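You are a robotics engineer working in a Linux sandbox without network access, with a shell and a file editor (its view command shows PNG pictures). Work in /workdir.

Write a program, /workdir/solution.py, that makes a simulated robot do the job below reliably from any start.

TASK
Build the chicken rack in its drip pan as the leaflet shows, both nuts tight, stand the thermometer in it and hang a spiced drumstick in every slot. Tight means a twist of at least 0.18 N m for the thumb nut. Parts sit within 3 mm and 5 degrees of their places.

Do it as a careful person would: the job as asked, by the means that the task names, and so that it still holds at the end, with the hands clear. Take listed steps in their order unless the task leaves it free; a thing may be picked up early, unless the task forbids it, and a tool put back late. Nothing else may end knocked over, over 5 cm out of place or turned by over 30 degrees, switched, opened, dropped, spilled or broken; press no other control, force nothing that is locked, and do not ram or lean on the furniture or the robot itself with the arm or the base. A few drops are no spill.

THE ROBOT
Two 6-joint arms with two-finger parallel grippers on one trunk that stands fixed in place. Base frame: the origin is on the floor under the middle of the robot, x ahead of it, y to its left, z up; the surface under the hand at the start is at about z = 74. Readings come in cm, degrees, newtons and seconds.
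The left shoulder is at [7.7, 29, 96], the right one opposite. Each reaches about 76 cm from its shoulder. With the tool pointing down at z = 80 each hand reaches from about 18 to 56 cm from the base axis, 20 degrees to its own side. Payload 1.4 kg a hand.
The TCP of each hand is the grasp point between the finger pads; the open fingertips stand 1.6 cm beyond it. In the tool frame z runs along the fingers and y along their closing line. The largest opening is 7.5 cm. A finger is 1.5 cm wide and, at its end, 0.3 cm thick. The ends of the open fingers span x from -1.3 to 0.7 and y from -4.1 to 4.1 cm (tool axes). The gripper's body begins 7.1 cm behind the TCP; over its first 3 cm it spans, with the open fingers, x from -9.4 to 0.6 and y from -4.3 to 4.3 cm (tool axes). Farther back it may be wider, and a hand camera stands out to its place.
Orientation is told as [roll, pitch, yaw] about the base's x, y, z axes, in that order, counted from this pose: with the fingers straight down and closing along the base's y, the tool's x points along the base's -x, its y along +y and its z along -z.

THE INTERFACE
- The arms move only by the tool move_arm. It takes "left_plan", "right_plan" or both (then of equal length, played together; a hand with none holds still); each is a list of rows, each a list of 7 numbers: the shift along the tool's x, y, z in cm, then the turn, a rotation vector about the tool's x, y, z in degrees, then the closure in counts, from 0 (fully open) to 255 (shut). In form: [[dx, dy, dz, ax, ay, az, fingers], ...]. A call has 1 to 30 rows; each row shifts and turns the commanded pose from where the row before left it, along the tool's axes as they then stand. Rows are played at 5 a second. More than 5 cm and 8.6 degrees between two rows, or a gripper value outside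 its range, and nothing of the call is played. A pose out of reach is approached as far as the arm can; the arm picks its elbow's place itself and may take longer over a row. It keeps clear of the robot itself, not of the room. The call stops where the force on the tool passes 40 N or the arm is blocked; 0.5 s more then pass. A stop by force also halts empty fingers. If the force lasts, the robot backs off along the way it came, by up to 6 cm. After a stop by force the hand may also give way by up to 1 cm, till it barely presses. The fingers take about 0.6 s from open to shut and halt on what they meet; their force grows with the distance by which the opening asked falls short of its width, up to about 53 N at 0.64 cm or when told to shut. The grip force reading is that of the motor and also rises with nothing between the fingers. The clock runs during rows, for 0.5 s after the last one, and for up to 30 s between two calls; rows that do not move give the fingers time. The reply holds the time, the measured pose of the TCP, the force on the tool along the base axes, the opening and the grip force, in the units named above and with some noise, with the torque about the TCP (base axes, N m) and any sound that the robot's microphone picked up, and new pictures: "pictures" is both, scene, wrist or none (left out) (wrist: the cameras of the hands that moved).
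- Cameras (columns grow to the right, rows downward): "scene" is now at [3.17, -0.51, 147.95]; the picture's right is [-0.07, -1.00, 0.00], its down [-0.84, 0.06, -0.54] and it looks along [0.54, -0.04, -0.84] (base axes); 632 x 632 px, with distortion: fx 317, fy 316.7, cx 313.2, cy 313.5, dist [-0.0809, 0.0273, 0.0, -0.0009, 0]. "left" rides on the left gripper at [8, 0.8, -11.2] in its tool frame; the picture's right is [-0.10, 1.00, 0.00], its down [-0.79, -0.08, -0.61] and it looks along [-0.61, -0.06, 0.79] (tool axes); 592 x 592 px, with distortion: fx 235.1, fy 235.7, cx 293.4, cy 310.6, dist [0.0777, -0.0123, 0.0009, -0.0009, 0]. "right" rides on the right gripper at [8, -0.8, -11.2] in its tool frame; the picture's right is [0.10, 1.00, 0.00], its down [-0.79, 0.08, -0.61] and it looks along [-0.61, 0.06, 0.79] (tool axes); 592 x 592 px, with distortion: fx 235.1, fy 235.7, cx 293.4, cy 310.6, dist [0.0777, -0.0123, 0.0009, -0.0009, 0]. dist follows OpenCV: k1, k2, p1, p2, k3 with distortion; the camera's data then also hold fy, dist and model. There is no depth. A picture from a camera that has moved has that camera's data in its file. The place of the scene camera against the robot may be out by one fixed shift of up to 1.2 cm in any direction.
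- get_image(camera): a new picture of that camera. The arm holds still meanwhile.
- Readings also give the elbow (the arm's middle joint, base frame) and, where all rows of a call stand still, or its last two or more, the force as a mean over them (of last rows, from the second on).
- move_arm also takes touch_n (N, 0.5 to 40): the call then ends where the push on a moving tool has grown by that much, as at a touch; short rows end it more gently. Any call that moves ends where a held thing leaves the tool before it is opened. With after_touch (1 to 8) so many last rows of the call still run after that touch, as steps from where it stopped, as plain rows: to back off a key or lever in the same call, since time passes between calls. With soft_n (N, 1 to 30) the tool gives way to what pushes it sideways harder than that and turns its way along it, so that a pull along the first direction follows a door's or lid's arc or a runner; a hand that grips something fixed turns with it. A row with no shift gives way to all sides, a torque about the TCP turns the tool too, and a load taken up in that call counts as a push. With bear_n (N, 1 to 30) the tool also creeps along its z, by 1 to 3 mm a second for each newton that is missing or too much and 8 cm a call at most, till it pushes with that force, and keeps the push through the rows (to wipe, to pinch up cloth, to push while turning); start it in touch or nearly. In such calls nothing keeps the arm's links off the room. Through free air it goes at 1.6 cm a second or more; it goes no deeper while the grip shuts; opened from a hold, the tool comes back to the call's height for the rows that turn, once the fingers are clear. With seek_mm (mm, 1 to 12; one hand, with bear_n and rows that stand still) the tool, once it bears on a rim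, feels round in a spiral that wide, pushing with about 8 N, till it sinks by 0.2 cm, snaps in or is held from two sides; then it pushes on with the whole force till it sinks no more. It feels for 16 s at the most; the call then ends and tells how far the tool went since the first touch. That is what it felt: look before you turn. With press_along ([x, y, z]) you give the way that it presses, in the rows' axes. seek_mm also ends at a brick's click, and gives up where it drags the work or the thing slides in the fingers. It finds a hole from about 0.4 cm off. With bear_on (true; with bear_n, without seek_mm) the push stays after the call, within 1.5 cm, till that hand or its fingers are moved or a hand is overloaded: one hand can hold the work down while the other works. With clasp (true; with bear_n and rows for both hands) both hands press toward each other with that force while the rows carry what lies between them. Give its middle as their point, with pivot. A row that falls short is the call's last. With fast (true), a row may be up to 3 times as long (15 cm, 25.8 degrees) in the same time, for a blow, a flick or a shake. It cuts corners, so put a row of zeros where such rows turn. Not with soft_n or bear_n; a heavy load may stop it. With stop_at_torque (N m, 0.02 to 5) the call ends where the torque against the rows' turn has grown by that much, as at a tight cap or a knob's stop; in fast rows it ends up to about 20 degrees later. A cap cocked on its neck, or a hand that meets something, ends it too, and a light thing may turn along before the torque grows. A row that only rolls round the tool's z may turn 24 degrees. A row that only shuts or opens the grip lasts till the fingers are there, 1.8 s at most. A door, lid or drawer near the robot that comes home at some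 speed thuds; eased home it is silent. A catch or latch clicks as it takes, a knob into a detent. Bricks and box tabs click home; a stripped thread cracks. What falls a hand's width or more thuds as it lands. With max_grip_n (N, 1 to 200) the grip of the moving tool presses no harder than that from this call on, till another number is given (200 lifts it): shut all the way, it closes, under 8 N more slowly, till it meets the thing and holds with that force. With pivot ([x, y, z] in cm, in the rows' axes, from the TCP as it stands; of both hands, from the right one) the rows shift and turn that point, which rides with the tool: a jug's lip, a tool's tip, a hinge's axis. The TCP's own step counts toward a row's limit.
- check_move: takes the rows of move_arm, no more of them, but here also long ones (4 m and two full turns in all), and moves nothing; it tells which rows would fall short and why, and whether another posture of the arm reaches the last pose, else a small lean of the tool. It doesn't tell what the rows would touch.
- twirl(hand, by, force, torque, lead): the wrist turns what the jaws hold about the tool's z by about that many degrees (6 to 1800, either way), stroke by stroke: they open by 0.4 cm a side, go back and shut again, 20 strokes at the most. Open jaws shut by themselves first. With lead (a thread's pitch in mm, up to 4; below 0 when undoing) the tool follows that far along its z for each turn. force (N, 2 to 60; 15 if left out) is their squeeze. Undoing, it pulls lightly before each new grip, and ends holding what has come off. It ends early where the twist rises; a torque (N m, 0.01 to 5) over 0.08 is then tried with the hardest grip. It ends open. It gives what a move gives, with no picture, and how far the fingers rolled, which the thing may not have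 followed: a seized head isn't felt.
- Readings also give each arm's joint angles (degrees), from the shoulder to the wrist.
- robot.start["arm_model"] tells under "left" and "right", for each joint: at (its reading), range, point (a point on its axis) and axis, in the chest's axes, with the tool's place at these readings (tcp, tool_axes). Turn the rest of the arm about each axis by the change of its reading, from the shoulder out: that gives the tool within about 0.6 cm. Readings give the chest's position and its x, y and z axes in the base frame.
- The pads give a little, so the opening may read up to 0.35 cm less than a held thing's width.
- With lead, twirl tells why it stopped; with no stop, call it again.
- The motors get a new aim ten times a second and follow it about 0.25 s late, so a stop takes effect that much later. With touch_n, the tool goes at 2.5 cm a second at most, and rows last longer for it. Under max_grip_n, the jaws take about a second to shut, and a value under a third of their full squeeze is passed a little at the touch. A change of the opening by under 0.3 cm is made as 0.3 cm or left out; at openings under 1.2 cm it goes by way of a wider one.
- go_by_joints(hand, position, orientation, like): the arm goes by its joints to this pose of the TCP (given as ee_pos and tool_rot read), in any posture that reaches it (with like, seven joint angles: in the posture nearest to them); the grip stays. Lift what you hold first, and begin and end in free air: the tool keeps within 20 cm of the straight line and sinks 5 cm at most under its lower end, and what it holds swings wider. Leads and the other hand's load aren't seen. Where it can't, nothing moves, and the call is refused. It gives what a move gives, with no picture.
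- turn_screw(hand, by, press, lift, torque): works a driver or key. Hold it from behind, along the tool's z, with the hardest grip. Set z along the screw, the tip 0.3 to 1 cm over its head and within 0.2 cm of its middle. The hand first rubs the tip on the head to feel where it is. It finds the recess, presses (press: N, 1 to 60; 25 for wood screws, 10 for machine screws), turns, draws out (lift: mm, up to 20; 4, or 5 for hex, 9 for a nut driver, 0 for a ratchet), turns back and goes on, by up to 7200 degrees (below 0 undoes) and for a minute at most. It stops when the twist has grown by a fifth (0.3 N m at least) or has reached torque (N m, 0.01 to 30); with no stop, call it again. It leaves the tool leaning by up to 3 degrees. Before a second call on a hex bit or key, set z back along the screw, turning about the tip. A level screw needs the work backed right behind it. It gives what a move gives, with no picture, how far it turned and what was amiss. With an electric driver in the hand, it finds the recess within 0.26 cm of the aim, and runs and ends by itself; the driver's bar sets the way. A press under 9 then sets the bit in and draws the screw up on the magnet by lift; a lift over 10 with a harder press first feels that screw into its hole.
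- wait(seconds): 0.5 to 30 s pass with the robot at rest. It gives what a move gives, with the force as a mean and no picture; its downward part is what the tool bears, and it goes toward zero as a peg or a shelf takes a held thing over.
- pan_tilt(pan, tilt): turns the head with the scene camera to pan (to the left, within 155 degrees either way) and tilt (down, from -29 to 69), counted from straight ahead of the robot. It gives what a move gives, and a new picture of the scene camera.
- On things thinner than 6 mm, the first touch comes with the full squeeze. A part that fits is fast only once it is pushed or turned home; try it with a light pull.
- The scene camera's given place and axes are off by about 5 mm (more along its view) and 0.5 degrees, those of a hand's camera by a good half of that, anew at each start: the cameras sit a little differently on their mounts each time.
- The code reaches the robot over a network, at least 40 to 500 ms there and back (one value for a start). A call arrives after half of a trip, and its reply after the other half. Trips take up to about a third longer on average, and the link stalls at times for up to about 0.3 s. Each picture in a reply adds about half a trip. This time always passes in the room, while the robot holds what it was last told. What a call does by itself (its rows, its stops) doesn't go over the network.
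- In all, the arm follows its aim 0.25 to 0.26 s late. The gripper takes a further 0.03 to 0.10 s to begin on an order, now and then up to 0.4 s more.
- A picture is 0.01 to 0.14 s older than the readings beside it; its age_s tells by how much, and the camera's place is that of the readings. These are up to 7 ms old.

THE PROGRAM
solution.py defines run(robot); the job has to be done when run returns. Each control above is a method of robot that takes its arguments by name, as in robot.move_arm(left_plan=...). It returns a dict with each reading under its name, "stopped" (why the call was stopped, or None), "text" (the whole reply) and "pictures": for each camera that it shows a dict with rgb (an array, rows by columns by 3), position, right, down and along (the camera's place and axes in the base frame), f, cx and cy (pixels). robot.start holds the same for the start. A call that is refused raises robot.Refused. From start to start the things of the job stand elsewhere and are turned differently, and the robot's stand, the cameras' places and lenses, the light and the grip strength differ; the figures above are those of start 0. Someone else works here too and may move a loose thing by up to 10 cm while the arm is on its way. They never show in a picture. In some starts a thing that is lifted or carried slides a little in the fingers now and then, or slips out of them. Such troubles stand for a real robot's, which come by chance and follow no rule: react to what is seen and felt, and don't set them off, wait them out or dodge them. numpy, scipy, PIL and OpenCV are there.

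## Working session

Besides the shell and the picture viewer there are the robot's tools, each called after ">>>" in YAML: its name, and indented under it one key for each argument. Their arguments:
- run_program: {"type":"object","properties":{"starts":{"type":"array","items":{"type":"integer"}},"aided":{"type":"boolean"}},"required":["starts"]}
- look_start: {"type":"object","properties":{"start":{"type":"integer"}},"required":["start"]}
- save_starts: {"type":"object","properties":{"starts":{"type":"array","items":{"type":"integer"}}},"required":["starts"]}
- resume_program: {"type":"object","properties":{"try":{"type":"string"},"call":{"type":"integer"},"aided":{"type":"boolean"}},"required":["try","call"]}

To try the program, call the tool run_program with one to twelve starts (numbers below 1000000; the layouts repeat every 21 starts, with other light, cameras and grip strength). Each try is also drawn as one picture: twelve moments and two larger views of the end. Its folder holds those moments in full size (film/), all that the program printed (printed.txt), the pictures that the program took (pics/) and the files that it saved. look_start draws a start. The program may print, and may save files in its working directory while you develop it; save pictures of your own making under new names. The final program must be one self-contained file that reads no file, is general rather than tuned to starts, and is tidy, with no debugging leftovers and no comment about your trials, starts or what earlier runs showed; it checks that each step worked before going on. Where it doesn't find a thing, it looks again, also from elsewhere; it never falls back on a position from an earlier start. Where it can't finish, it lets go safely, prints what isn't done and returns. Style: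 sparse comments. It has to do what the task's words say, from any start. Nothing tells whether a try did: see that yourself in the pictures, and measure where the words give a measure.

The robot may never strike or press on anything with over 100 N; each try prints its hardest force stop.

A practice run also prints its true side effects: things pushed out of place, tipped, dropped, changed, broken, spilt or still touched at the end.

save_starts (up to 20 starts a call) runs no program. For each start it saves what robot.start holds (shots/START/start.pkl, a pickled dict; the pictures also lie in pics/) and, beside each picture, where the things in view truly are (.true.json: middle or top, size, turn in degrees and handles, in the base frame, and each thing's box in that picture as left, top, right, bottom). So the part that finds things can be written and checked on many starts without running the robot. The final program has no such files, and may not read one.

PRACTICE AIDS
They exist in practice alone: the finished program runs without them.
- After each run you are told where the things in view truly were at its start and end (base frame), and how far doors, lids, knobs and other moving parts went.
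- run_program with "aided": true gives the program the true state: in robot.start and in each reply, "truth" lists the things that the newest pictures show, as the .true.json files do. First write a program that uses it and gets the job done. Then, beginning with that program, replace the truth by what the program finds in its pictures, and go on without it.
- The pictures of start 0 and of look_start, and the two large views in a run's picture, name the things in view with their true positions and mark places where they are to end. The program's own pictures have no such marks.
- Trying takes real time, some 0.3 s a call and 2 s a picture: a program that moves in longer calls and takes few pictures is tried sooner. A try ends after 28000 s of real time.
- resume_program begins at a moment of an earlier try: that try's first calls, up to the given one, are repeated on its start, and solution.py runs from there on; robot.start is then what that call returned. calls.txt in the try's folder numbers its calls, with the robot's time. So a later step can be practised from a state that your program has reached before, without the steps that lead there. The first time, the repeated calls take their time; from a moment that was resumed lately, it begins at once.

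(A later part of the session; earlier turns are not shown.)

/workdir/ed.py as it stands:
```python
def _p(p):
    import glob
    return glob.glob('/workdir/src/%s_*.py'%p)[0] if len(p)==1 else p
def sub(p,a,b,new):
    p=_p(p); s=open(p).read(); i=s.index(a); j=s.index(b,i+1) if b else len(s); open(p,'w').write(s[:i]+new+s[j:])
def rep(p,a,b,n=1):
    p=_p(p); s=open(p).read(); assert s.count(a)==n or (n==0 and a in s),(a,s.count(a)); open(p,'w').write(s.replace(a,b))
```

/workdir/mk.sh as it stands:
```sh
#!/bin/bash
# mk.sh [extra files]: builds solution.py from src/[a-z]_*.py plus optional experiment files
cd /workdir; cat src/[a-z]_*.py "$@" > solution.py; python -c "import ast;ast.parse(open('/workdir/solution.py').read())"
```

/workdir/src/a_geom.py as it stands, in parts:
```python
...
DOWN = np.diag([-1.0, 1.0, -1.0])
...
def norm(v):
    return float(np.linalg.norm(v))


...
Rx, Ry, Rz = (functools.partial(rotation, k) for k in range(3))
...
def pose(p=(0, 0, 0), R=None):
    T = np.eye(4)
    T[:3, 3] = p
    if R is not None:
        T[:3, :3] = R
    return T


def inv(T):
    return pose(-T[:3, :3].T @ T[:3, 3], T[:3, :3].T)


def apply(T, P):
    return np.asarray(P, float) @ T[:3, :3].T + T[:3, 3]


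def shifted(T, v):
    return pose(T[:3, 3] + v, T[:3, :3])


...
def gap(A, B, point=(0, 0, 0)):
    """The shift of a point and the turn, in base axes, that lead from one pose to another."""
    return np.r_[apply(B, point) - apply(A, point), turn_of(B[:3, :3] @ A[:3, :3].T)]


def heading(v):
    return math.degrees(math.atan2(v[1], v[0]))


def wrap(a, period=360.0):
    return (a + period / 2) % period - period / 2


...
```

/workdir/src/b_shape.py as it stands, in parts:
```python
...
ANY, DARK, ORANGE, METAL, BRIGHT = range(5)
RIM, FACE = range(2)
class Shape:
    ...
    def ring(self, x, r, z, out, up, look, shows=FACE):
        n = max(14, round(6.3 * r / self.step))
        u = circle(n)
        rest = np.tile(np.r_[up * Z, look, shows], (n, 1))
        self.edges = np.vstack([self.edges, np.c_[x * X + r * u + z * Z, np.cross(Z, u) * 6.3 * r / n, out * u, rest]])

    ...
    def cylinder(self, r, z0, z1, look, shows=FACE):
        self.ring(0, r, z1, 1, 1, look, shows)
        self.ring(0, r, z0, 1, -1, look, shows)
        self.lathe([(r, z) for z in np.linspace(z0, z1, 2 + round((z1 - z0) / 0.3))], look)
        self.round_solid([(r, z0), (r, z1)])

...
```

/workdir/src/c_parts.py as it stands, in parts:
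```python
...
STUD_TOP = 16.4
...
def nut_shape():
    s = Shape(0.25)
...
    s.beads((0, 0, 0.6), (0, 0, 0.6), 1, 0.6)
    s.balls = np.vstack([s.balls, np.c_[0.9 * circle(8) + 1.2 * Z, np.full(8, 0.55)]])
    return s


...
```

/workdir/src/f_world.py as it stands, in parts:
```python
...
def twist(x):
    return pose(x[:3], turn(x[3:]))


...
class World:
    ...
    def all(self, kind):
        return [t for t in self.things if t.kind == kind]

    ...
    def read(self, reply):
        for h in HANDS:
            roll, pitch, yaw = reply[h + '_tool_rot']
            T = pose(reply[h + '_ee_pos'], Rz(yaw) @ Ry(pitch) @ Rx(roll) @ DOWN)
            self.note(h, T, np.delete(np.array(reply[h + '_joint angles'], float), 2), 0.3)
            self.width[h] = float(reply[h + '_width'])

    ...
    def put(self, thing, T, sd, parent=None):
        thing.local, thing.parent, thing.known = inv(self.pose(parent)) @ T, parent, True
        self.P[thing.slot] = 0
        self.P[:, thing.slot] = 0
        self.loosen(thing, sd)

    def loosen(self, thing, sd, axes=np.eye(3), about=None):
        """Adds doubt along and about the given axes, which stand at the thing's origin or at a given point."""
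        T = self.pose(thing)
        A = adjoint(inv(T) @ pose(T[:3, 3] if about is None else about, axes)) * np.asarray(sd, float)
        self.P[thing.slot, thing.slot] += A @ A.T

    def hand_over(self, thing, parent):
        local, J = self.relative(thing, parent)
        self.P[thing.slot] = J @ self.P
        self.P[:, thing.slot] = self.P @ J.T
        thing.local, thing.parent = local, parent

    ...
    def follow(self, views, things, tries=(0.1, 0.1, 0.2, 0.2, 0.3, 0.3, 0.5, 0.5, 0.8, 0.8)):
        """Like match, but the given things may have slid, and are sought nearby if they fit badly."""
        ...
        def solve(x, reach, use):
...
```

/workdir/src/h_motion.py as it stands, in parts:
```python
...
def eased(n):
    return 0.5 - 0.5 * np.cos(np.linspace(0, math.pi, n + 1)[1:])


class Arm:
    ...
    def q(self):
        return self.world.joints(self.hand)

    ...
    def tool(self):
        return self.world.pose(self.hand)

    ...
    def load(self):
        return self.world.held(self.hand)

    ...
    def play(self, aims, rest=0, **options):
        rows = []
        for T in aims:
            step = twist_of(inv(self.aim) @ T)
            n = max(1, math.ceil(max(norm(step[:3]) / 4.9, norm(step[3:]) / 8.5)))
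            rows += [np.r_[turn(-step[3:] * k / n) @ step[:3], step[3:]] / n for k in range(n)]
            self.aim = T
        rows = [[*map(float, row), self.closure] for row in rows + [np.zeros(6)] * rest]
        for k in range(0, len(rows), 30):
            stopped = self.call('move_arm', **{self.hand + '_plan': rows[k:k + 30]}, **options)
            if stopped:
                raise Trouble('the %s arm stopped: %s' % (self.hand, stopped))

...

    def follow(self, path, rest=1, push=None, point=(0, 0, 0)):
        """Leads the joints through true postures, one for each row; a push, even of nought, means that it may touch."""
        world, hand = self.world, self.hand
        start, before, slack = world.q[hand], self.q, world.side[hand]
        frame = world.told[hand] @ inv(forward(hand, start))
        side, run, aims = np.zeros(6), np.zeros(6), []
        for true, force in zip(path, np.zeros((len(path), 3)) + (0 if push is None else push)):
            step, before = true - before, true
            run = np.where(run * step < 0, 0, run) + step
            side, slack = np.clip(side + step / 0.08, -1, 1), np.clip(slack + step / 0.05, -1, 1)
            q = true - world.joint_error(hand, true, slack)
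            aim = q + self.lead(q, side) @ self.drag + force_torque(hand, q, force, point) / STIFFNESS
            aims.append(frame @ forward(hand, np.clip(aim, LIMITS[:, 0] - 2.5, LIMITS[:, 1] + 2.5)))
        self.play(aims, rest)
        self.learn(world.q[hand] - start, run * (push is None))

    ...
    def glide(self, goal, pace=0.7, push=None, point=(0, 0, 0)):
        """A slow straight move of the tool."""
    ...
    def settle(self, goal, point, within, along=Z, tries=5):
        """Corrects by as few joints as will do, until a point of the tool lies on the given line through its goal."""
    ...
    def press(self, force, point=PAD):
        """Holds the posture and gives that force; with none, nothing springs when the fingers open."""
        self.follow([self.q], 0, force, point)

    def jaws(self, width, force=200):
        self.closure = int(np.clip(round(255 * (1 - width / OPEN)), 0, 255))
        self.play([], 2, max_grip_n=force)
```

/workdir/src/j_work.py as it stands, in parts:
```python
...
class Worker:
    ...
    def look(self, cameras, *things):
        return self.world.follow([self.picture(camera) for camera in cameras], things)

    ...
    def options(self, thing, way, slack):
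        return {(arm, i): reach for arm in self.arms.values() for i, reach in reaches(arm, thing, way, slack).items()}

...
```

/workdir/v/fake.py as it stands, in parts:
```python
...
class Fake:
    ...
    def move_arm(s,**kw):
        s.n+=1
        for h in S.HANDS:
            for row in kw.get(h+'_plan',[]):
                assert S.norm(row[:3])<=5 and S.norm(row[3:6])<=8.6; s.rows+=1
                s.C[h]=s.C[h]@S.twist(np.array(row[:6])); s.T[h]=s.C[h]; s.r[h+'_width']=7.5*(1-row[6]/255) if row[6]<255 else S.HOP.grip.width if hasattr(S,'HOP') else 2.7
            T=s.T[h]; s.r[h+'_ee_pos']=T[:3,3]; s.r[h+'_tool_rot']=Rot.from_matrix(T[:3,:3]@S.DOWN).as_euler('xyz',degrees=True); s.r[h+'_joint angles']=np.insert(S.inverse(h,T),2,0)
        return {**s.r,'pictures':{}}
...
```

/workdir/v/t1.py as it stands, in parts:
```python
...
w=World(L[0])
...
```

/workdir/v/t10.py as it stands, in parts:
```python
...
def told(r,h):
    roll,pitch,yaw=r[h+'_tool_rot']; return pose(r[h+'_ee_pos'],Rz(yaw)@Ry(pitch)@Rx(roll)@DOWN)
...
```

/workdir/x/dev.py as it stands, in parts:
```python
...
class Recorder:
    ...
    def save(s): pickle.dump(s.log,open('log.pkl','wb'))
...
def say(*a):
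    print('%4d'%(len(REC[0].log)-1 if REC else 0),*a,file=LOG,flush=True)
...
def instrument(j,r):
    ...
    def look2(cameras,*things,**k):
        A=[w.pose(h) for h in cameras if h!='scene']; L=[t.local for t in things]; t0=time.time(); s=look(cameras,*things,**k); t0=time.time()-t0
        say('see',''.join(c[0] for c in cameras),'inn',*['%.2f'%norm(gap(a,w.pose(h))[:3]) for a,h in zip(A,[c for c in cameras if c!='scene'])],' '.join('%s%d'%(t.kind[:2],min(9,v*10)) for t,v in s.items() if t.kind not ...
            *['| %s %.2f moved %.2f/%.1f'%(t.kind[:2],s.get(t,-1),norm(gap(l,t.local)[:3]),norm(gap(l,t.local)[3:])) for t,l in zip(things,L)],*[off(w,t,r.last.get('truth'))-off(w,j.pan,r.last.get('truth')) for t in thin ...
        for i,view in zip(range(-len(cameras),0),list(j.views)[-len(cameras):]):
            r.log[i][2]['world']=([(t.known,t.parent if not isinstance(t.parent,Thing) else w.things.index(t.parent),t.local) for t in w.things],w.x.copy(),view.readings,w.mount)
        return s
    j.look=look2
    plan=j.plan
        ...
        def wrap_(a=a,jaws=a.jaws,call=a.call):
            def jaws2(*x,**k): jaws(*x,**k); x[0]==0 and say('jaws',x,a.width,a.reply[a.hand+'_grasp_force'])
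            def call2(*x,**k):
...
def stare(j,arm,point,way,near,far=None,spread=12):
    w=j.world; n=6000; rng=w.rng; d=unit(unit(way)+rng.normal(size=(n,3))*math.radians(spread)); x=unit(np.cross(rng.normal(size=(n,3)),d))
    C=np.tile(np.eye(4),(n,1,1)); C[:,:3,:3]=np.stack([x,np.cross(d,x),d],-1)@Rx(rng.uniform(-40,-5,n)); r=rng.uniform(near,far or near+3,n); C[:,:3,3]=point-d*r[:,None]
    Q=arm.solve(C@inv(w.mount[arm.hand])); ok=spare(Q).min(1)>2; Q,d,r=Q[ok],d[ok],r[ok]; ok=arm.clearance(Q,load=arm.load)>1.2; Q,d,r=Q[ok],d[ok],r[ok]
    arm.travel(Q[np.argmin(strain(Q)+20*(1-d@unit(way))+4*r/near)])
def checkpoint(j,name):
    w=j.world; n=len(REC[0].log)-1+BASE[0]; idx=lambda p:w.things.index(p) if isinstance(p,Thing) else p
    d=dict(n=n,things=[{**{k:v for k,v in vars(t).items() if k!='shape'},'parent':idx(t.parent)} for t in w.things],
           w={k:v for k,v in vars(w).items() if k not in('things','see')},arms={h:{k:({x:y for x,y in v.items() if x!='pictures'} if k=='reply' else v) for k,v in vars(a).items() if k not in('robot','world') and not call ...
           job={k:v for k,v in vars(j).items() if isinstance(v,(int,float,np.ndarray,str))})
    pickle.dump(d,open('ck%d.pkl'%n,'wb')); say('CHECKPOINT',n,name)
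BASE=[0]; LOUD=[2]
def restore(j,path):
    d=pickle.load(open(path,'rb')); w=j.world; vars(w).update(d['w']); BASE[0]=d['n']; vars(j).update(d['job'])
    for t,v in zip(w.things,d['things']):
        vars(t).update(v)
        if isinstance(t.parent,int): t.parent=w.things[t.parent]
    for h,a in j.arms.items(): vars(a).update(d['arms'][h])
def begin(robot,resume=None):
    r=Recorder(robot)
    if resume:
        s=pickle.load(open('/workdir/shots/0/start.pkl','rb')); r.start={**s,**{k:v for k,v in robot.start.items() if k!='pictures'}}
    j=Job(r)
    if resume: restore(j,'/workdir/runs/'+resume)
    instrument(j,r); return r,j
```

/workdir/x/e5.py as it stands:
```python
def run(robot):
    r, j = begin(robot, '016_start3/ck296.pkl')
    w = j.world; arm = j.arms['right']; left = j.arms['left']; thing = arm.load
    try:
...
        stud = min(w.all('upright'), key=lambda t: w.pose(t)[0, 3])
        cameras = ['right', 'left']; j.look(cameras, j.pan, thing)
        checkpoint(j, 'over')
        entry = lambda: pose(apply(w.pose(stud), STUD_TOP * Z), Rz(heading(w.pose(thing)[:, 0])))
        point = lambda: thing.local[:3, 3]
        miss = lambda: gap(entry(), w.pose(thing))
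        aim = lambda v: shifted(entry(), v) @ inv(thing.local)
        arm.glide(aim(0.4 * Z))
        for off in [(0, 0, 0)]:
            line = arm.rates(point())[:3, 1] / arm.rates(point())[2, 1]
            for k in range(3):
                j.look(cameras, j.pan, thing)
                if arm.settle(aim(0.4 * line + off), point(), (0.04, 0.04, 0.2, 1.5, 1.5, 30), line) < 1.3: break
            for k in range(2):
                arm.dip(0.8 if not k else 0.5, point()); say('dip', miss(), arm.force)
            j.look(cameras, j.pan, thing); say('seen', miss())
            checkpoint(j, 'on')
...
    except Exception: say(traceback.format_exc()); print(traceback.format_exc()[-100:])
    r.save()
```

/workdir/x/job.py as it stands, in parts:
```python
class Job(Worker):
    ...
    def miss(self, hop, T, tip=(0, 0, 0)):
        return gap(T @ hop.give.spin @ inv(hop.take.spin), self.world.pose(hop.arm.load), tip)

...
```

View /workdir/v/a.png

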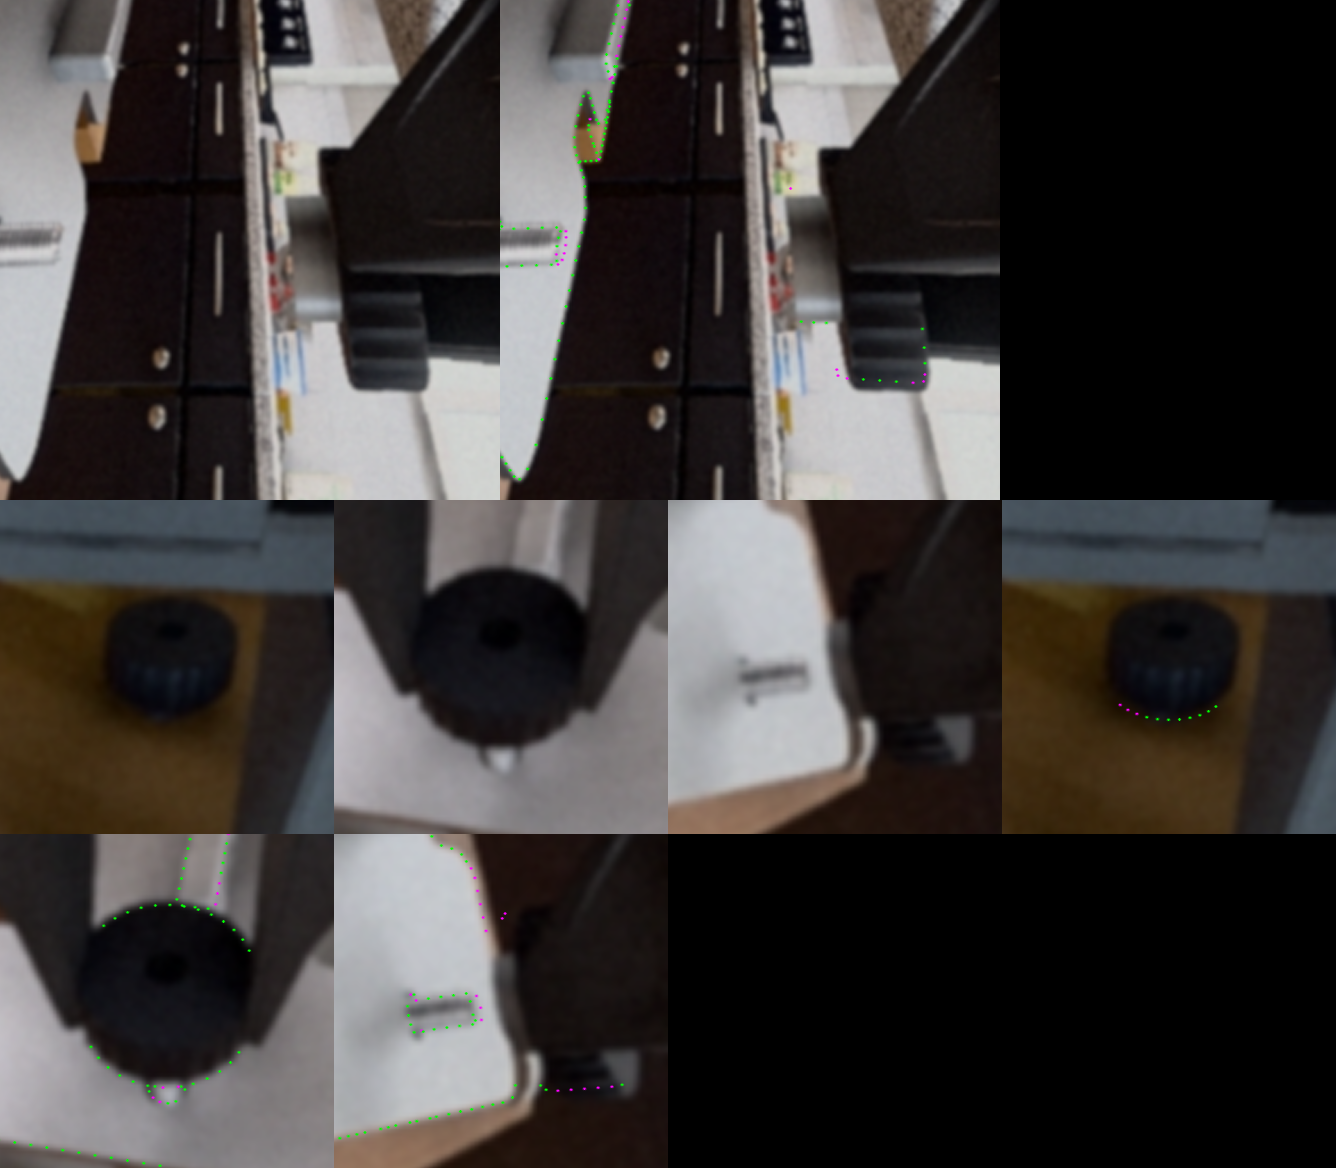

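```bash
cd /workdir && python - <<'E'
from ed import *
rep('c','''    s.cylinder(1.42, 0.6, 1.8, DARK, RIM)
    s.cylinder(0.85, 0, 0.6, ANY)
''','''    s.cylinder(1.46, 0.72, 1.8, DARK, RIM)
    s.cylinder(0.85, 0, 0.72, ANY)
    s.ring(0, 0.32, 1.8, 1, 1, DARK)
''')
sub('x/e5.py',"        q0, ql","        stud =","        arm.glide(shifted(arm.tool, 1.5 * Z)); w.loosen(thing, (.1, .1, .1, 1, 1, 1))\n")
sub('x/e5.py',"        stare(j","        cameras =","")
rep('x/e5.py',"            checkpoint(j, 'on')\n","""            checkpoint(j, 'on')
            for v in (X, -X, Y, -Y, 0 * X):
                arm.follow([arm.q] * 2, 1, 1.3 * v - 2 * Z, point()); say('wiggle', v, miss(), arm.force)
""")
E
./mk.sh x/dev.py x/job.py x/e5.py
```

```text
(no output)
```

>>> resume_program:
  try: "016_start3"
  call: 296
  aided: true

```text
start 3: the program ran to its end; ended at 525 s after 18 calls; force stops 0; side effects: cr nut1 is still touched; picture: runs/020_start3/film.png
truly, at the start (base frame, cm): drip pan middle [44.9, -10.4, 75.0], turned 87.0 degrees; rack upright middle [33.7, -47.5, 82.2], turned -79.0 degrees; rack upright middle [40.3, -46.7, 82.2], turned -92.0 degrees; cross brace middle [49.4, 39.4, 74.6], turned -87.0 degrees; slotted rail middle [43.9, 29.3, 75.0], turned -93.0 degrees; oven thermometer middle [27.2, -47.7, 75.8], turned 6.0 degrees; spiced drumstick middle [32.9, 14.6, 76.5], turned 176.0 degrees; spiced drumstick middle [39.9, 14.1, 76.5], turned 176.0 degrees; spiced drumstick middle [46.9, 13.7, 76.5], turned 176.0 degrees; spiced drumstick middle [53.9, 13.2, 76.5], turned 176.0 degrees; spiced drumstick middle [60.9, 12.8, 76.5], turned 176.0 degrees; spiced drumstick middle [31.8, -28.9, 76.5], turned -5.0 degrees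; spiced drumstick middle [38.7, -29.5, 76.5], turned -5.0 degrees; spiced drumstick middle [45.7, -30.2, 76.5], turned -5.0 degrees; spiced drumstick middle [52.7, -30.8, 76.5], turned -5.0 degrees; spiced drumstick middle [59.6, -31.4, 76.5], turned -5.0 degrees
truly, at the end (base frame, cm): drip pan middle [44.9, -10.4, 75.0], turned 87.0 degrees; rack upright middle [31.4, -9.6, 82.6], turned -93.0 degrees; rack upright middle [58.3, -11.2, 82.6], turned -93.0 degrees; cross brace middle [44.9, -10.4, 76.8], turned -94.0 degrees; slotted rail middle [44.8, -10.4, 90.2], turned -94.0 degrees; spiced drumstick middle [32.9, 14.6, 76.5], turned 176.0 degrees; spiced drumstick middle [39.9, 14.1, 76.5], turned 176.0 degrees; spiced drumstick middle [46.9, 13.7, 76.5], turned 176.0 degrees; spiced drumstick middle [53.9, 13.2, 76.5], turned 176.0 degrees; spiced drumstick middle [60.9, 12.8, 76.5], turned 176.0 degrees; spiced drumstick middle [31.8, -28.9, 76.5], turned -5.0 degrees; spiced drumstick middle [38.7, -29.5, 76.5], turned -5.0 degrees; spiced drumstick middle [45.7, -30.2, 76.5], turned -5.0 degrees; spiced drumstick middle [52.7, -30.8, 76.5], turned -5.0 degrees; spiced drumstick middle [59.6, -31.4, 76.5], turned -5.0 degrees; thumb nut middle [50.7, -52.1, 74.9], turned 112.0 degrees
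```

```bash
cd /workdir; cat runs/020_start3/dbg.txt | cut -c1-200; L=$(grep ' see rl ' runs/020_start3/dbg.txt | tail -1| awk '{print $1}'); v/py v/show.py 020_start3 400 $((L-1)):h,0,0,0.7:50 $L:h,0,0,0.3:45 $L:h,0,0,0.3:45:x
```

```text
   3 see rl inn 0.04 0.04 up8 ra8 nu8 bl9 br9 th8 d9999999976 | pa 0.96 moved 0.01/0.0 | nu 1.00 moved 0.04/0.5
   3 CHECKPOINT 299 over
   6 see rl inn 0.06 0.04 up8 ra8 bl8 br9 d9999999886 | pa 0.94 moved 0.01/0.0 | nu 1.00 moved 0.00/0.1
   9 see rl inn 0.04 0.04 up8 ra8 bl9 br9 d9999999886 | pa 0.95 moved 0.00/0.0 | nu 0.97 moved 0.01/0.1
  10 dip [-0.03 -0.03 -0.17 -0.69  0.51  0.  ] [-1.7 -1.6  3.3]
  11 dip [-0.03 -0.03 -0.21 -0.75  0.62  0.  ] [-1.3 -0.9  3.7]
  13 see rl inn 0.05 0.04 up8 ra8 bl9 br9 d9999999885 | pa 0.92 moved 0.01/0.0 | nu 1.00 moved 0.00/0.1
  13 seen [-0.04 -0.04 -0.16 -0.76  0.66  0.  ]
  13 CHECKPOINT 309 on
  14 wiggle [1. 0. 0.] [ 0.01 -0.04 -0.14 -0.78  0.55  0.  ] [-0.9 -0.3  1.3]
  15 wiggle [-1. -0. -0.] [-0.09 -0.11 -0.09 -0.94  0.78  0.  ] [-0.7  0.2 -0.1]
  16 wiggle [0. 1. 0.] [ 0.14  0.08 -0.1  -0.54  0.3  -0.  ] [ 0.3 -0.2  0.2]
  17 wiggle [-0. -1. -0.] [-0.01 -0.12 -0.09 -1.02  0.57 -0.  ] [-0.6  0.2 -0.2]
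  18 wiggle [0. 0. 0.] [ 0.03 -0.08 -0.1  -0.95  0.5  -0.  ] [-0.5 -0.6 -0.3]
```

View /workdir/v/a.png

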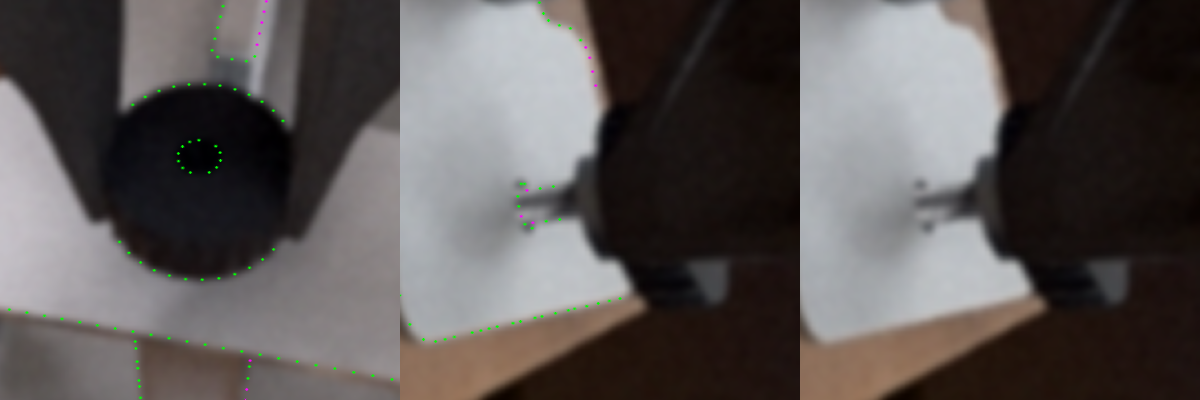

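```bash
cd /workdir && cat > x/e6.py <<'E'

def run(robot):
    r, j = begin(robot, '020_start3/ck309.pkl')
    w = j.world; arm = j.arms['right']; left = j.arms['left']; thing = arm.load
    try:
        stud = min(w.all('upright'), key=lambda t: w.pose(t)[0, 3])
        cameras = ['right', 'left']
        top = lambda: apply(w.pose(stud), STUD_TOP * Z)
        miss = lambda: gap(pose(top(), Rz(heading(w.pose(thing)[:, 0]))), w.pose(thing))
        local = thing.local.copy(); point = local[:3, 3]
        def spin(by, push):
            N = arm.tool @ local; a = heading(N[:, 0]); p = np.r_[top()[:2], N[2, 3]]
            arm.follow(arm.solve(np.array([pose(p, Rz(a - by * t)) @ inv(local) for t in eased(3 + int(abs(by) / 5))])), 1, push, point)
        for k in range(4):
            spin(20, -4 * Z); say('turn', miss(), arm.force, arm.reply['right_ft_torque'], arm.q.round())
        j.look(cameras, j.pan, thing); say('seen', miss())
        checkpoint(j, 'turned')
        for n in range(3):
            arm.press(0 * Z); w.hand_over(thing, j.pan); arm.jaws(3.7)
            j.look(cameras, j.pan, thing); say('open', miss())
            spin(-100, None); spin(-100, None)
            j.look(cameras[:1], j.pan, thing); say('back', miss())
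            N = arm.tool @ local
            arm.settle(pose(w.pose(thing)[:3, 3], Rz(heading(N[:, 0]))) @ inv(local), point, (.1, .1, .15, 1.5, 1.5, 30))
            arm.jaws(0, 20); w.hand_over(thing, 'right'); local = thing.local.copy(); point = local[:3, 3]
            if arm.width < 2: break
            for k in range(4):
                spin(50, -2 * Z); say('turn', miss(), arm.force, arm.reply['right_ft_torque'], arm.q.round())
            j.look(cameras, j.pan, thing); say('seen', miss())
        checkpoint(j, 'more')
    except Exception: say(traceback.format_exc()); print(traceback.format_exc()[-100:])
    r.save()
E
./mk.sh x/dev.py x/job.py x/e6.py; v/py v/fake.py 3; tail -3 /tmp/dbg.txt
```

```text
33 371 0.8963034152984619
  50 see rl inn 0.00 0.00 up9 up9 br9 ra9 nu9 th9 bl9 ta9 d9999999999 | pa 1.00 moved 0.00/0.0 | nu 1.00 moved 0.00/0.0
  50 seen [-0.11  0.11 -0.01  0.11  0.12 -0.  ]
  50 CHECKPOINT 359 more
```

>>> resume_program:
  try: "020_start3"
  call: 309
  aided: true

```text
start 3: the program ran to its end; ended at 628 s after 48 calls; force stops 0; side effects: cr nut1 is still touched; picture: runs/021_start3/film.png
truly, at the start (base frame, cm): drip pan middle [44.9, -10.4, 75.0], turned 87.0 degrees; rack upright middle [33.7, -47.5, 82.2], turned -79.0 degrees; rack upright middle [40.3, -46.7, 82.2], turned -92.0 degrees; cross brace middle [49.4, 39.4, 74.6], turned -87.0 degrees; slotted rail middle [43.9, 29.3, 75.0], turned -93.0 degrees; oven thermometer middle [27.2, -47.7, 75.8], turned 6.0 degrees; spiced drumstick middle [32.9, 14.6, 76.5], turned 176.0 degrees; spiced drumstick middle [39.9, 14.1, 76.5], turned 176.0 degrees; spiced drumstick middle [46.9, 13.7, 76.5], turned 176.0 degrees; spiced drumstick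 middle [53.9, 13.2, 76.5], turned 176.0 degrees; spiced drumstick middle [60.9, 12.8, 76.5], turned 176.0 degrees; spiced drumstick middle [31.8, -28.9, 76.5], turned -5.0 degrees; spiced drumstick middle [38.7, -29.5, 76.5], turned -5.0 degrees; spiced drumstick middle [45.7, -30.2, 76.5], turned -5.0 degrees; spiced drumstick middle [52.7, -30.8, 76.5], turned -5.0 degrees; spiced drumstick middle [59.6, -31.4, 76.5], turned -5.0 degrees
truly, at the end (base frame, cm): drip pan middle [44.9, -10.4, 75.0], turned 87.0 degrees; rack upright middle [31.5, -9.7, 82.6], turned -94.0 degrees; rack upright middle [58.3, -11.2, 82.6], turned -93.0 degrees; cross brace middle [45.0, -10.5, 76.2], turned -93.0 degrees; slotted rail middle [44.8, -10.5, 90.2], turned -93.0 degrees; oven thermometer middle [27.2, -47.7, 75.8], turned 6.0 degrees; spiced drumstick middle [32.9, 14.6, 76.5], turned 176.0 degrees; spiced drumstick middle [39.9, 14.1, 76.5], turned 176.0 degrees; spiced drumstick middle [46.9, 13.7, 76.5], turned 176.0 degrees; spiced drumstick middle [53.9, 13.2, 76.5], turned 176.0 degrees; spiced drumstick middle [60.9, 12.8, 76.5], turned 176.0 degrees; spiced drumstick middle [31.8, -28.9, 76.5], turned -5.0 degrees; spiced drumstick middle [38.7, -29.5, 76.5], turned -5.0 degrees; spiced drumstick middle [45.7, -30.2, 76.5], turned -5.0 degrees; spiced drumstick middle [52.7, -30.8, 76.5], turned -5.0 degrees; spiced drumstick middle [59.6, -31.4, 76.5], turned -5.0 degrees
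```

```bash
cd /workdir; cat runs/021_start3/dbg.txt | cut -c1-200; L=($(grep ' see rl ' runs/021_start3/dbg.txt | awk '{print $1":upright1,0,0,16.4:45:x"}')); v/py v/show.py 021_start3 300 ${L[@]}
```

```text
   1 turn [ 0.    0.03 -0.19  0.11  0.15  0.  ] [0.4 1.9 4.1] [-0.01, 0.01, 0.03] [34. 15. 99. 66. 91. 52.]
   2 turn [ 0.01  0.06 -0.2   0.27  0.03 -0.  ] [0.2 1.7 1.6] [-0.01, 0.0, 0.06] [ 33.  13. 102.  65.  91.  71.]
   3 turn [-0.04 -0.04 -0.21  0.02  0.05  0.  ] [-0.2  3.1  3.3] [0.03, -0.06, 0.02] [ 33.  10. 105.  65.  91.  90.]
   4 turn [-0.07 -0.15 -0.83 -0.61  0.72 -0.  ] [ 1.   0.7 -0.7] [0.23, -0.15, 0.04] [ 33.   9. 108.  65.  91. 109.]
   6 see rl inn 0.10 0.03 up9 up8 br6 ra8 bl7 d989995 | pa 0.90 moved 0.02/0.1 | nu 0.84 moved 0.11/0.7 [ 0.06 -0.06 -0.05]
   6 seen [ 0.01 -0.02 -0.77  0.17  0.46  0.  ]
   6 CHECKPOINT 315 turned
  10 see rl inn 0.13 0.02 up7 up9 br6 ra8 bl8 d99995 | pa 0.91 moved 0.01/0.0 | nu 0.83 moved 0.11/0.3 [0.06 0.07 0.01]
  10 open [ 0.01  0.03 -0.72  0.55  0.45  0.  ]
  13 see r inn 0.08 up9 br5 ra9 d99999 | pa 0.79 moved 0.02/0.0 | nu 0.98 moved 0.03/0.3 [0.04 0.06 0.02]
  13 back [-0.01  0.02 -0.71  0.38  0.24  0.  ]
  14 jaws (0, 20) 2.81 16.9
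  15 turn [ 0.04 -0.01 -0.75 -0.03 -0.08 -0.  ] [-1.2 -1.2  0.8] [0.09, -0.01, 0.02] [ 43.  18.  97.  65.  89. -31.]
  16 turn [ 0.04 -0.09 -0.68  0.26 -0.48  0.  ] [2.5 2.  3. ] [-0.04, 0.09, 0.04] [38. 18. 96. 65. 90. 13.]
  17 turn [ 0.08 -0.06 -0.75 -0.11 -0.19  0.  ] [0.5 1.1 2.6] [0.03, -0.04, 0.03] [ 33.  15. 101.  64.  91.  58.]
  18 turn [-0.09  0.12 -0.78  0.04 -0.15 -0.  ] [0.6 1.4 2.6] [-0.01, 0.01, 0.05] [ 33.   8. 109.  64.  91. 107.]
  20 see rl inn 0.14 0.07 up8 up9 br8 ra8 bl8 d99996 | pa 0.91 moved 0.01/0.1 | nu 0.85 moved 0.04/0.5 [-0.1   0.03  0.05]
  20 seen [-0.04  0.01 -0.77  0.45 -0.01  0.  ]
  24 see rl inn 0.09 0.04 up7 up9 br8 ra8 bl8 d99996 | pa 0.92 moved 0.02/0.0 | nu 0.84 moved 0.08/0.3 [-0.02  0.01  0.07]
  24 open [ 0.03 -0.01 -0.76  0.74  0.06  0.  ]
  27 see r inn 0.07 up9 br0 ra9 d99999 | pa 0.78 moved 0.03/0.0 | nu 0.92 moved 0.01/0.2 [-0.02  0.02  0.07]
  27 back [ 0.03 -0.01 -0.75  0.59 -0.04  0.  ]
  28 jaws (0, 20) 2.74 16.3
  29 turn [ 0.08 -0.1  -0.82 -0.16  0.12  0.  ] [-1.4 -1.5  0.7] [0.06, -0.03, 0.04] [ 43.  19.  96.  66.  89. -33.]
  30 turn [ 0.01 -0.12 -0.76  0.09 -0.16  0.  ] [1.  1.  0.7] [0.02, 0.05, 0.01] [38. 19. 95. 66. 89. 11.]
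  31 turn [ 0.06 -0.05 -0.84  0.03 -0.09 -0.  ] [1.1 1.  1.9] [0.07, -0.02, 0.06] [ 33.  16. 100.  64.  90.  55.]
  32 turn [-0.08  0.13 -0.87  0.21 -0.19  0.  ] [1.2 1.4 2.1] [-0.02, 0.13, 0.05] [ 32.   8. 109.  63.  90. 103.]
  34 see rl inn 0.10 0.07 up6 up8 br9 ra8 bl8 d99996 | pa 0.91 moved 0.01/0.1 | nu 0.77 moved 0.05/0.4 [-0.11  0.03  0.  ]
  34 seen [-0.05  0.02 -0.82  0.55 -0.15  0.  ]
  38 see rl inn 0.05 0.04 up7 up9 br9 ra8 bl8 d999995 | pa 0.91 moved 0.02/0.0 | nu 0.82 moved 0.03/0.3 [-0.04  0.03  0.02]
  38 open [ 0.02  0.02 -0.8   0.79 -0.02  0.  ]
  41 see r inn 0.07 up9 br1 ra9 d99999 | pa 0.77 moved 0.03/0.0 | nu 0.98 moved 0.02/0.2 [-0.02  0.02  0.01]
  41 back [ 0.03  0.01 -0.81  0.61 -0.03  0.  ]
  42 jaws (0, 20) 2.81 16.0
  43 turn [ 0.16 -0.07 -0.88  0.21 -0.05 -0.  ] [-1.8 -1.2  0.7] [-0.08, -0.1, 0.06] [ 44.  19.  96.  66.  89. -36.]
  44 turn [ 0.12 -0.13 -0.8   0.11 -0.39  0.  ] [1.4 2.5 1.7] [-0.12, 0.05, 0.05] [38. 20. 95. 66. 89.  8.]
  45 turn [ 0.1  -0.14 -0.88  0.03 -0.2  -0.  ] [0.7 1.9 2. ] [-0.17, 0.05, 0.04] [ 33.  16. 100.  64.  89.  53.]
  46 turn [-0.1   0.11 -0.91  0.19 -0.19  0.  ] [0.9 0.  1.6] [0.03, 0.04, 0.06] [ 32.   8. 110.  62.  90. 101.]
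  48 see rl inn 0.10 0.06 up6 up8 br9 ra8 bl8 d9999986 | pa 0.89 moved 0.01/0.0 | nu 0.79 moved 0.07/3.7
  48 seen [-0.05  0.06 -0.89  3.63  0.92  0.01]
  48 CHECKPOINT 357 more
```

View /workdir/v/a.png

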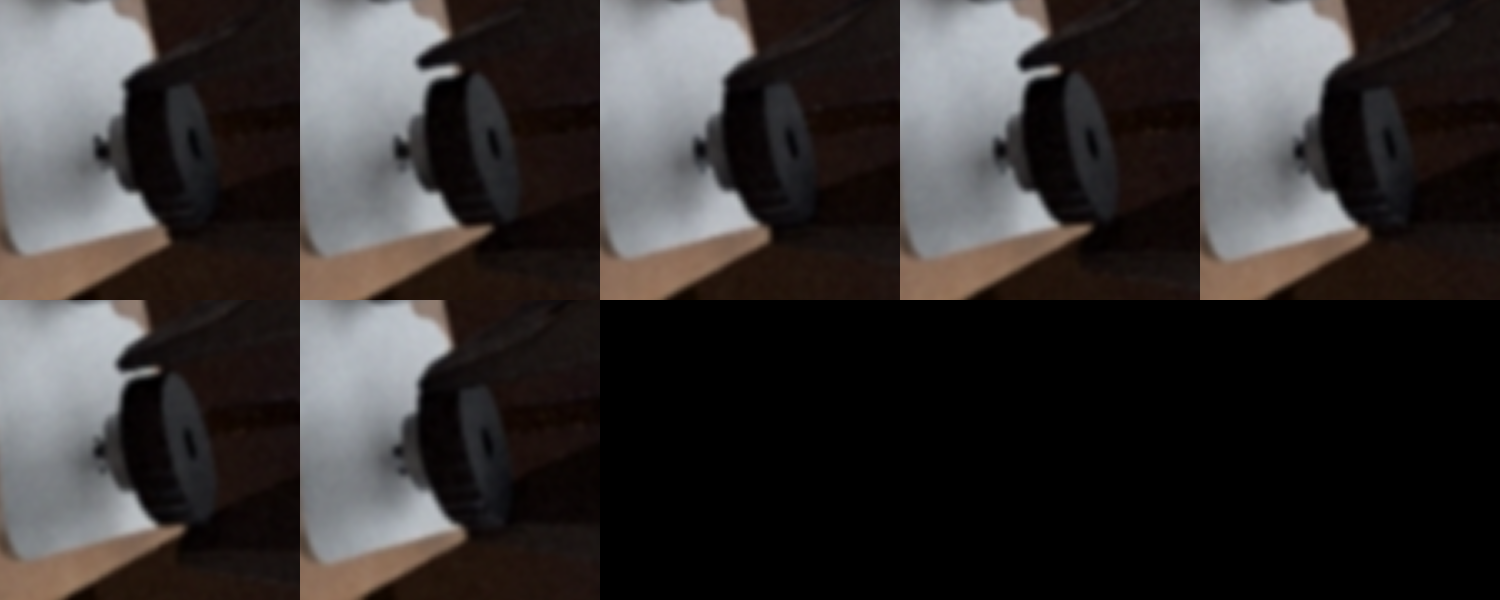

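```bash
cd /workdir
python - <<'E'
from ed import *
rep('h','''            n = max(1, math.ceil(max(norm(step[:3]) / 4.9, norm(step[3:]) / 8.5)))''','''            n = max(1, math.ceil(max(norm(step[:3]) / 4.9, norm(step[3:]) / 8.5) / (3 if options.get('fast') else 1)))''')
rep('h','push=None, point=(0, 0, 0)):\n        """Leads','push=None, point=(0, 0, 0), **options):\n        """Leads')
rep('h','self.play(aims, rest)','self.play(aims, rest, **options)')
rep('h','self.play([], 2, max_grip_n=force)','self.play([], 1, max_grip_n=force)')
rep('x/dev.py',"x[0]==0 and say('jaws'","x[0]==0 and LOUD[0]<50 and say('jaws'")
E
cat > x/e6.py <<'E'

def run(robot):
    r, j = begin(robot, '021_start3/ck357.pkl')
    w = j.world; arm = j.arms['right']; left = j.arms['left']; thing = arm.load; LOUD[0] = 99
    try:
        stud = min(w.all('upright'), key=lambda t: w.pose(t)[0, 3])
        cameras = ['right', 'left']
        top = lambda: apply(w.pose(stud), STUD_TOP * Z)
        miss = lambda: gap(pose(top(), Rz(heading(w.pose(thing)[:, 0]))), w.pose(thing))
        local = pose((0, 0, 2.1), DOWN); point = local[:3, 3]
        w.put(thing, pose(top() - 0.88 * Z), (.05, .05, .05, .3, .3, .3), j.pan)
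        def spin(by, push):
            N = arm.tool @ local; a = heading(N[:, 0]); p = w.pose(thing)[:3, 3]
            arm.follow(arm.solve(np.array([pose(p, Rz(a - by * t)) @ inv(local) for t in eased(3 + int(abs(by) / 15))])), 0, push, point, fast=True)
            return apply(arm.tool, point) - p
        for n in range(18):
            arm.press(0 * Z); arm.jaws(4.0)
            if n % 4 == 0:
                w.loosen(thing, (.03, .03, .1, 0, 0, 0)); j.look(cameras, j.pan, thing); say('open', miss(), arm.reply['time'])
            a = spin(-200, None)
            arm.jaws(0, 10)
            b = spin(200, 0 * Z); say('turn', a, b, arm.force, arm.reply['right_ft_torque'], arm.q[5].round(), arm.width, arm.reply['right_grasp_force'], 'lag', gap(w.told['right'], arm.aim)[5].round(2))
            thing.local = shifted(thing.local, -0.044 * Z)
            if abs(arm.reply['right_ft_torque'][2]) > 0.13: break
        checkpoint(j, 'snug')
        for force in (10, 15):
            arm.press(0 * Z); arm.jaws(4.0); spin(-60, None); arm.jaws(0, force)
            for k in range(4):
                b = spin(12, 0 * Z); say('turn', force, b, arm.force, arm.reply['right_ft_torque'], arm.q[5].round(), arm.width, arm.reply['right_grasp_force'], 'lag', gap(w.told['right'], arm.aim)[5].round(2))
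        arm.press(0 * Z); arm.jaws(4.0); w.loosen(thing, (.03, .03, .1, 0, 0, 0)); j.look(cameras, j.pan, thing); say('open', miss(), arm.reply['time'])
        checkpoint(j, 'tight')
    except Exception: say(traceback.format_exc()); print(traceback.format_exc()[-100:])
    r.save()
E
./mk.sh x/dev.py x/job.py x/e6.py; v/py v/fake.py 3; tail -1 /tmp/dbg.txt
```

```text
rm(row[3:6])<=8.6; s.rows+=1
           ^^^^^^^^^^^^^^^^^^^^^^^^^^^^^^^^^^^^^^^^^^^^
AssertionError

3 4 0.17072439193725586
```

>>> resume_program:
  try: "021_start3"
  call: 357
  aided: true

```text
start 3: the program ran to its end; ended at 744 s after 51 calls; force stops 0; side effects: cr nut1 is still touched; picture: runs/022_start3/film.png
truly, at the start (base frame, cm): drip pan middle [44.9, -10.4, 75.0], turned 87.0 degrees; rack upright middle [33.7, -47.5, 82.2], turned -79.0 degrees; rack upright middle [40.3, -46.7, 82.2], turned -92.0 degrees; cross brace middle [49.4, 39.4, 74.6], turned -87.0 degrees; slotted rail middle [43.9, 29.3, 75.0], turned -93.0 degrees; oven thermometer middle [27.2, -47.7, 75.8], turned 6.0 degrees; spiced drumstick middle [32.9, 14.6, 76.5], turned 176.0 degrees; spiced drumstick middle [39.9, 14.1, 76.5], turned 176.0 degrees; spiced drumstick middle [46.9, 13.7, 76.5], turned 176.0 degrees; spiced drumstick middle [53.9, 13.2, 76.5], turned 176.0 degrees; spiced drumstick middle [60.9, 12.8, 76.5], turned 176.0 degrees; spiced drumstick middle [31.8, -28.9, 76.5], turned -5.0 degrees; spiced drumstick middle [38.7, -29.5, 76.5], turned -5.0 degrees; spiced drumstick middle [45.7, -30.2, 76.5], turned -5.0 degrees; spiced drumstick middle [52.7, -30.8, 76.5], turned -5.0 degrees; spiced drumstick middle [59.6, -31.4, 76.5], turned -5.0 degrees
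truly, at the end (base frame, cm): drip pan middle [44.9, -10.5, 75.0], turned 87.0 degrees; rack upright middle [31.6, -10.2, 82.9], turned -93.0 degrees; rack upright middle [58.3, -11.3, 82.6], turned -93.0 degrees; cross brace middle [44.9, -10.6, 76.4], turned -93.0 degrees; slotted rail middle [44.9, -11.0, 90.4], turned -92.0 degrees; oven thermometer middle [27.2, -47.7, 75.8], turned 6.0 degrees; spiced drumstick middle [32.9, 14.6, 76.5], turned 176.0 degrees; spiced drumstick middle [39.9, 14.1, 76.5], turned 176.0 degrees; spiced drumstick middle [46.9, 13.7, 76.5], turned 176.0 degrees; spiced drumstick middle [53.9, 13.2, 76.5], turned 176.0 degrees; spiced drumstick middle [60.9, 12.8, 76.5], turned 176.0 degrees; spiced drumstick middle [31.8, -28.9, 76.5], turned -5.0 degrees; spiced drumstick middle [38.7, -29.5, 76.5], turned -5.0 degrees; spiced drumstick middle [45.7, -30.2, 76.5], turned -5.0 degrees; spiced drumstick middle [52.7, -30.8, 76.5], turned -5.0 degrees; spiced drumstick middle [59.6, -31.4, 76.5], turned -5.0 degrees
ed in row 13 (right hand): the held thing left the tool; the commanded pose is now the measured one
```

```bash
cd /workdir; cat runs/022_start3/dbg.txt | cut -c1-200
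```

```text
   4 see rl inn 0.06 0.03 up7 up9 br9 ra8 bl8 d9999996 | pa 0.90 moved 0.01/0.0 | nu 0.82 moved 0.05/0.0 [-0.03  0.04  0.08]
   4 open [ 0.02  0.03 -0.84  0.01  0.04 -0.  ] 630.3
   7 turn [-0.22 -0.11 -0.08] [ 0.14 -0.07 -0.17] [ 0.5  0.6 -0.3] [0.0, 0.01, 0.04] 99.0 2.74 12.7 lag -1.59
  12 turn [-0.09 -0.16 -0.03] [ 0.05  0.05 -0.17] [0.7 1.2 0.1] [0.04, 0.02, 0.05] 97.0 2.81 11.7 lag -1.63
  17 turn [-0.18 -0.16  0.05] [ 0.07 -0.04 -0.12] [0.2 1.  0.7] [0.03, 0.05, 0.01] 96.0 2.77 14.2 lag -1.52
  22 turn [ 0.04 -0.08  0.02] [ 0.04 -0.05 -0.13] [0.8 0.2 0.1] [0.0, 0.13, 0.02] 95.0 2.74 13.8 lag -1.83
  26 see rl inn 0.06 0.03 up7 up9 br9 ra8 bl8 d9999976 | pa 0.89 moved 0.01/0.0 | nu 0.81 moved 0.02/0.1
  26 open [ 0.03  0.03 -1.04  0.04  0.11 -0.  ] 680.5
  29 turn [-0.05  0.03  0.06] [ 0.12 -0.1  -0.07] [1.3 1.  1.4] [0.04, 0.11, 0.06] 94.0 2.81 11.7 lag -2.05
  34 turn [-0.1  -0.02  0.07] [ 0.18 -0.19 -0.1 ] [0.7 0.1 1. ] [0.13, 0.02, 0.04] 93.0 2.7 10.9 lag -2.1
  39 turn [ 0.02  0.05 -0.02] [ 0.21 -0.19 -0.21] [1.1 0.6 0. ] [0.08, 0.02, 0.04] 92.0 2.81 14.1 lag -1.99
  44 turn [ 0.05 -0.06 -0.01] [ 0.2  -0.24 -0.09] [1.2 0.1 0.5] [-0.01, -0.02, 0.13] 91.0 2.81 9.5 lag -1.68
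  48 see rl inn 0.05 0.04 up7 up8 br9 ra8 th7 bl9 d99999976 | pa 0.90 moved 0.01/0.0 | nu 0.77 moved 0.04/0.1
  48 open [ 0.03  0.01 -1.25  0.06  0.17 -0.  ] 731.9
  51 TEXT stopped in row 13 (right hand): the held thing left the tool; the commanded pose is now the measured one ['stopped in row 13 (right hand): the held thing left the tool; the commanded pose is
  51 Traceback (most recent call last):
  File "solution.py", line 1959, in run
    b = spin(200, 0 * Z); say('turn', a, b, arm.force, arm.reply['right_ft_torque'], arm.q[5].round(), arm.width, arm.reply['right_grasp_force'], 'lag', gap(w.told['right'], arm.aim)[5].round(2))
  File "solution.py", line 1951, in spin
    arm.follow(arm.solve(np.array([pose(p, Rz(a - by * t)) @ inv(local) for t in eased(3 + int(abs(by) / 15))])), 0, push, point, fast=True)
    ~~~~~~~~~~^^^^^^^^^^^^^^^^^^^^^^^^^^^^^^^^^^^^^^^^^^^^^^^^^^^^^^^^^^^^^^^^^^^^^^^^^^^^^^^^^^^^^^^^^^^^^^^^^^^^^^^^^^^^^^^^^^^^^^^^^^^^^^
  File "solution.py", line 1413, in follow
    self.play(aims, rest, **options)
    ~~~~~~~~~^^^^^^^^^^^^^^^^^^^^^^^
  File "solution.py", line 1375, in play
    raise Trouble('the %s arm stopped: %s' % (self.hand, stopped))
<run_path>.Trouble: the right arm stopped: stopped in row 13 (right hand): the held thing left the tool; the commanded pose is now the measured one
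```

```bash
cd /workdir && df -h /workdir | tail -1 && du -sh runs
python - <<'E'
from ed import *
rep('v/fake.py',"assert S.norm(row[:3])<=5 and S.norm(row[3:6])<=8.6;","assert max(S.norm(row[:3])/5,S.norm(row[3:6])/8.6)<=(3 if kw.get('fast') else 1);")
sub('x/dev.py','def checkpoint(j,name):','BASE=','''def snapshot(j):
    w=j.world; n=len(REC[0].log)-1+BASE[0]; idx=lambda p:w.things.index(p) if isinstance(p,Thing) else p
    return pickle.dumps(dict(n=n,things=[{**{k:v for k,v in vars(t).items() if k!='shape'},'parent':idx(t.parent)} for t in w.things],
           w={k:v for k,v in vars(w).items() if k not in('things','see')},arms={h:{k:({x:y for x,y in v.items() if x!='pictures'} if k=='reply' else v) for k,v in vars(a).items() if k not in('robot','world') and not callable(v)} for h,a in j.arms.items()},
           job={k:v for k,v in vars(j).items() if isinstance(v,(int,float,np.ndarray,str))}))
def checkpoint(j,name):
    n=len(REC[0].log)-1+BASE[0]; open('ck%d.pkl'%n,'wb').write(snapshot(j)); say('CHECKPOINT',n,name)
''')
sub('x/dev.py','def restore(j,path):','    for t,v in zip','''def restore(j,path):
    if '@' in path: path,i=path.split('@'); d=pickle.loads(pickle.load(open(path+'/log.pkl','rb'))[int(i)][2]['ck'])
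    else: d=pickle.load(open(path,'rb'))
    w=j.world; vars(w).update(d['w']); BASE[0]=d['n']; vars(j).update(d['job'])
''')
rep('x/dev.py','''        return s
    j.look=look2''','''        r.log[-1][2]['ck']=snapshot(j)
        return s
    j.look=look2''')
sub('x/e6.py',"        for n in range(18):","    except Exception","""        for n, kw, rep in pickle.load(open('/workdir/runs/022_start3/log.pkl', 'rb'))[1:42]:
            for row in kw.get('right_plan', []): arm.aim = arm.aim @ twist(np.array(row[:6])); arm.closure = row[6]
            if n == 'move_arm': w.read(rep)
        BASE[0] += 41; thing.local = shifted(thing.local, -0.33 * Z)
        for n in range(3):
            spin(-180, None); arm.jaws(0, 35); a0 = heading(arm.tool[:, 0])
            for k in range(22):
                b = spin(8 if abs(arm.reply['right_ft_torque'][2]) < 0.12 else 3, 0 * Z)
                say('turn %.1f' % wrap(a0 - heading(arm.tool[:, 0]) - 90), b, arm.force, arm.reply['right_ft_torque'], arm.width, arm.reply['right_grasp_force'], 'lag', gap(w.told['right'], arm.aim)[5].round(2))
                if abs(arm.reply['right_ft_torque'][2]) > 0.8: break
            T = abs(arm.reply['right_ft_torque'][2])
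            arm.press(0 * Z); arm.jaws(4.0); w.loosen(thing, (.03, .03, .1, 0, 0, 0)); j.look(cameras, j.pan, thing); say('open', miss(), arm.reply['time'])
            if T > 0.4: break
""")
E
./mk.sh x/dev.py x/job.py x/e6.py; v/py v/fake.py 3; tail -1 /tmp/dbg.txt
```

```text
/dev/vda        252G  2.5G   79G   3% /
946M	runs
78 252 0.6206357479095459
  84 open [-0.   -0.   -1.21  0.    0.    0.  ] 0.0
```

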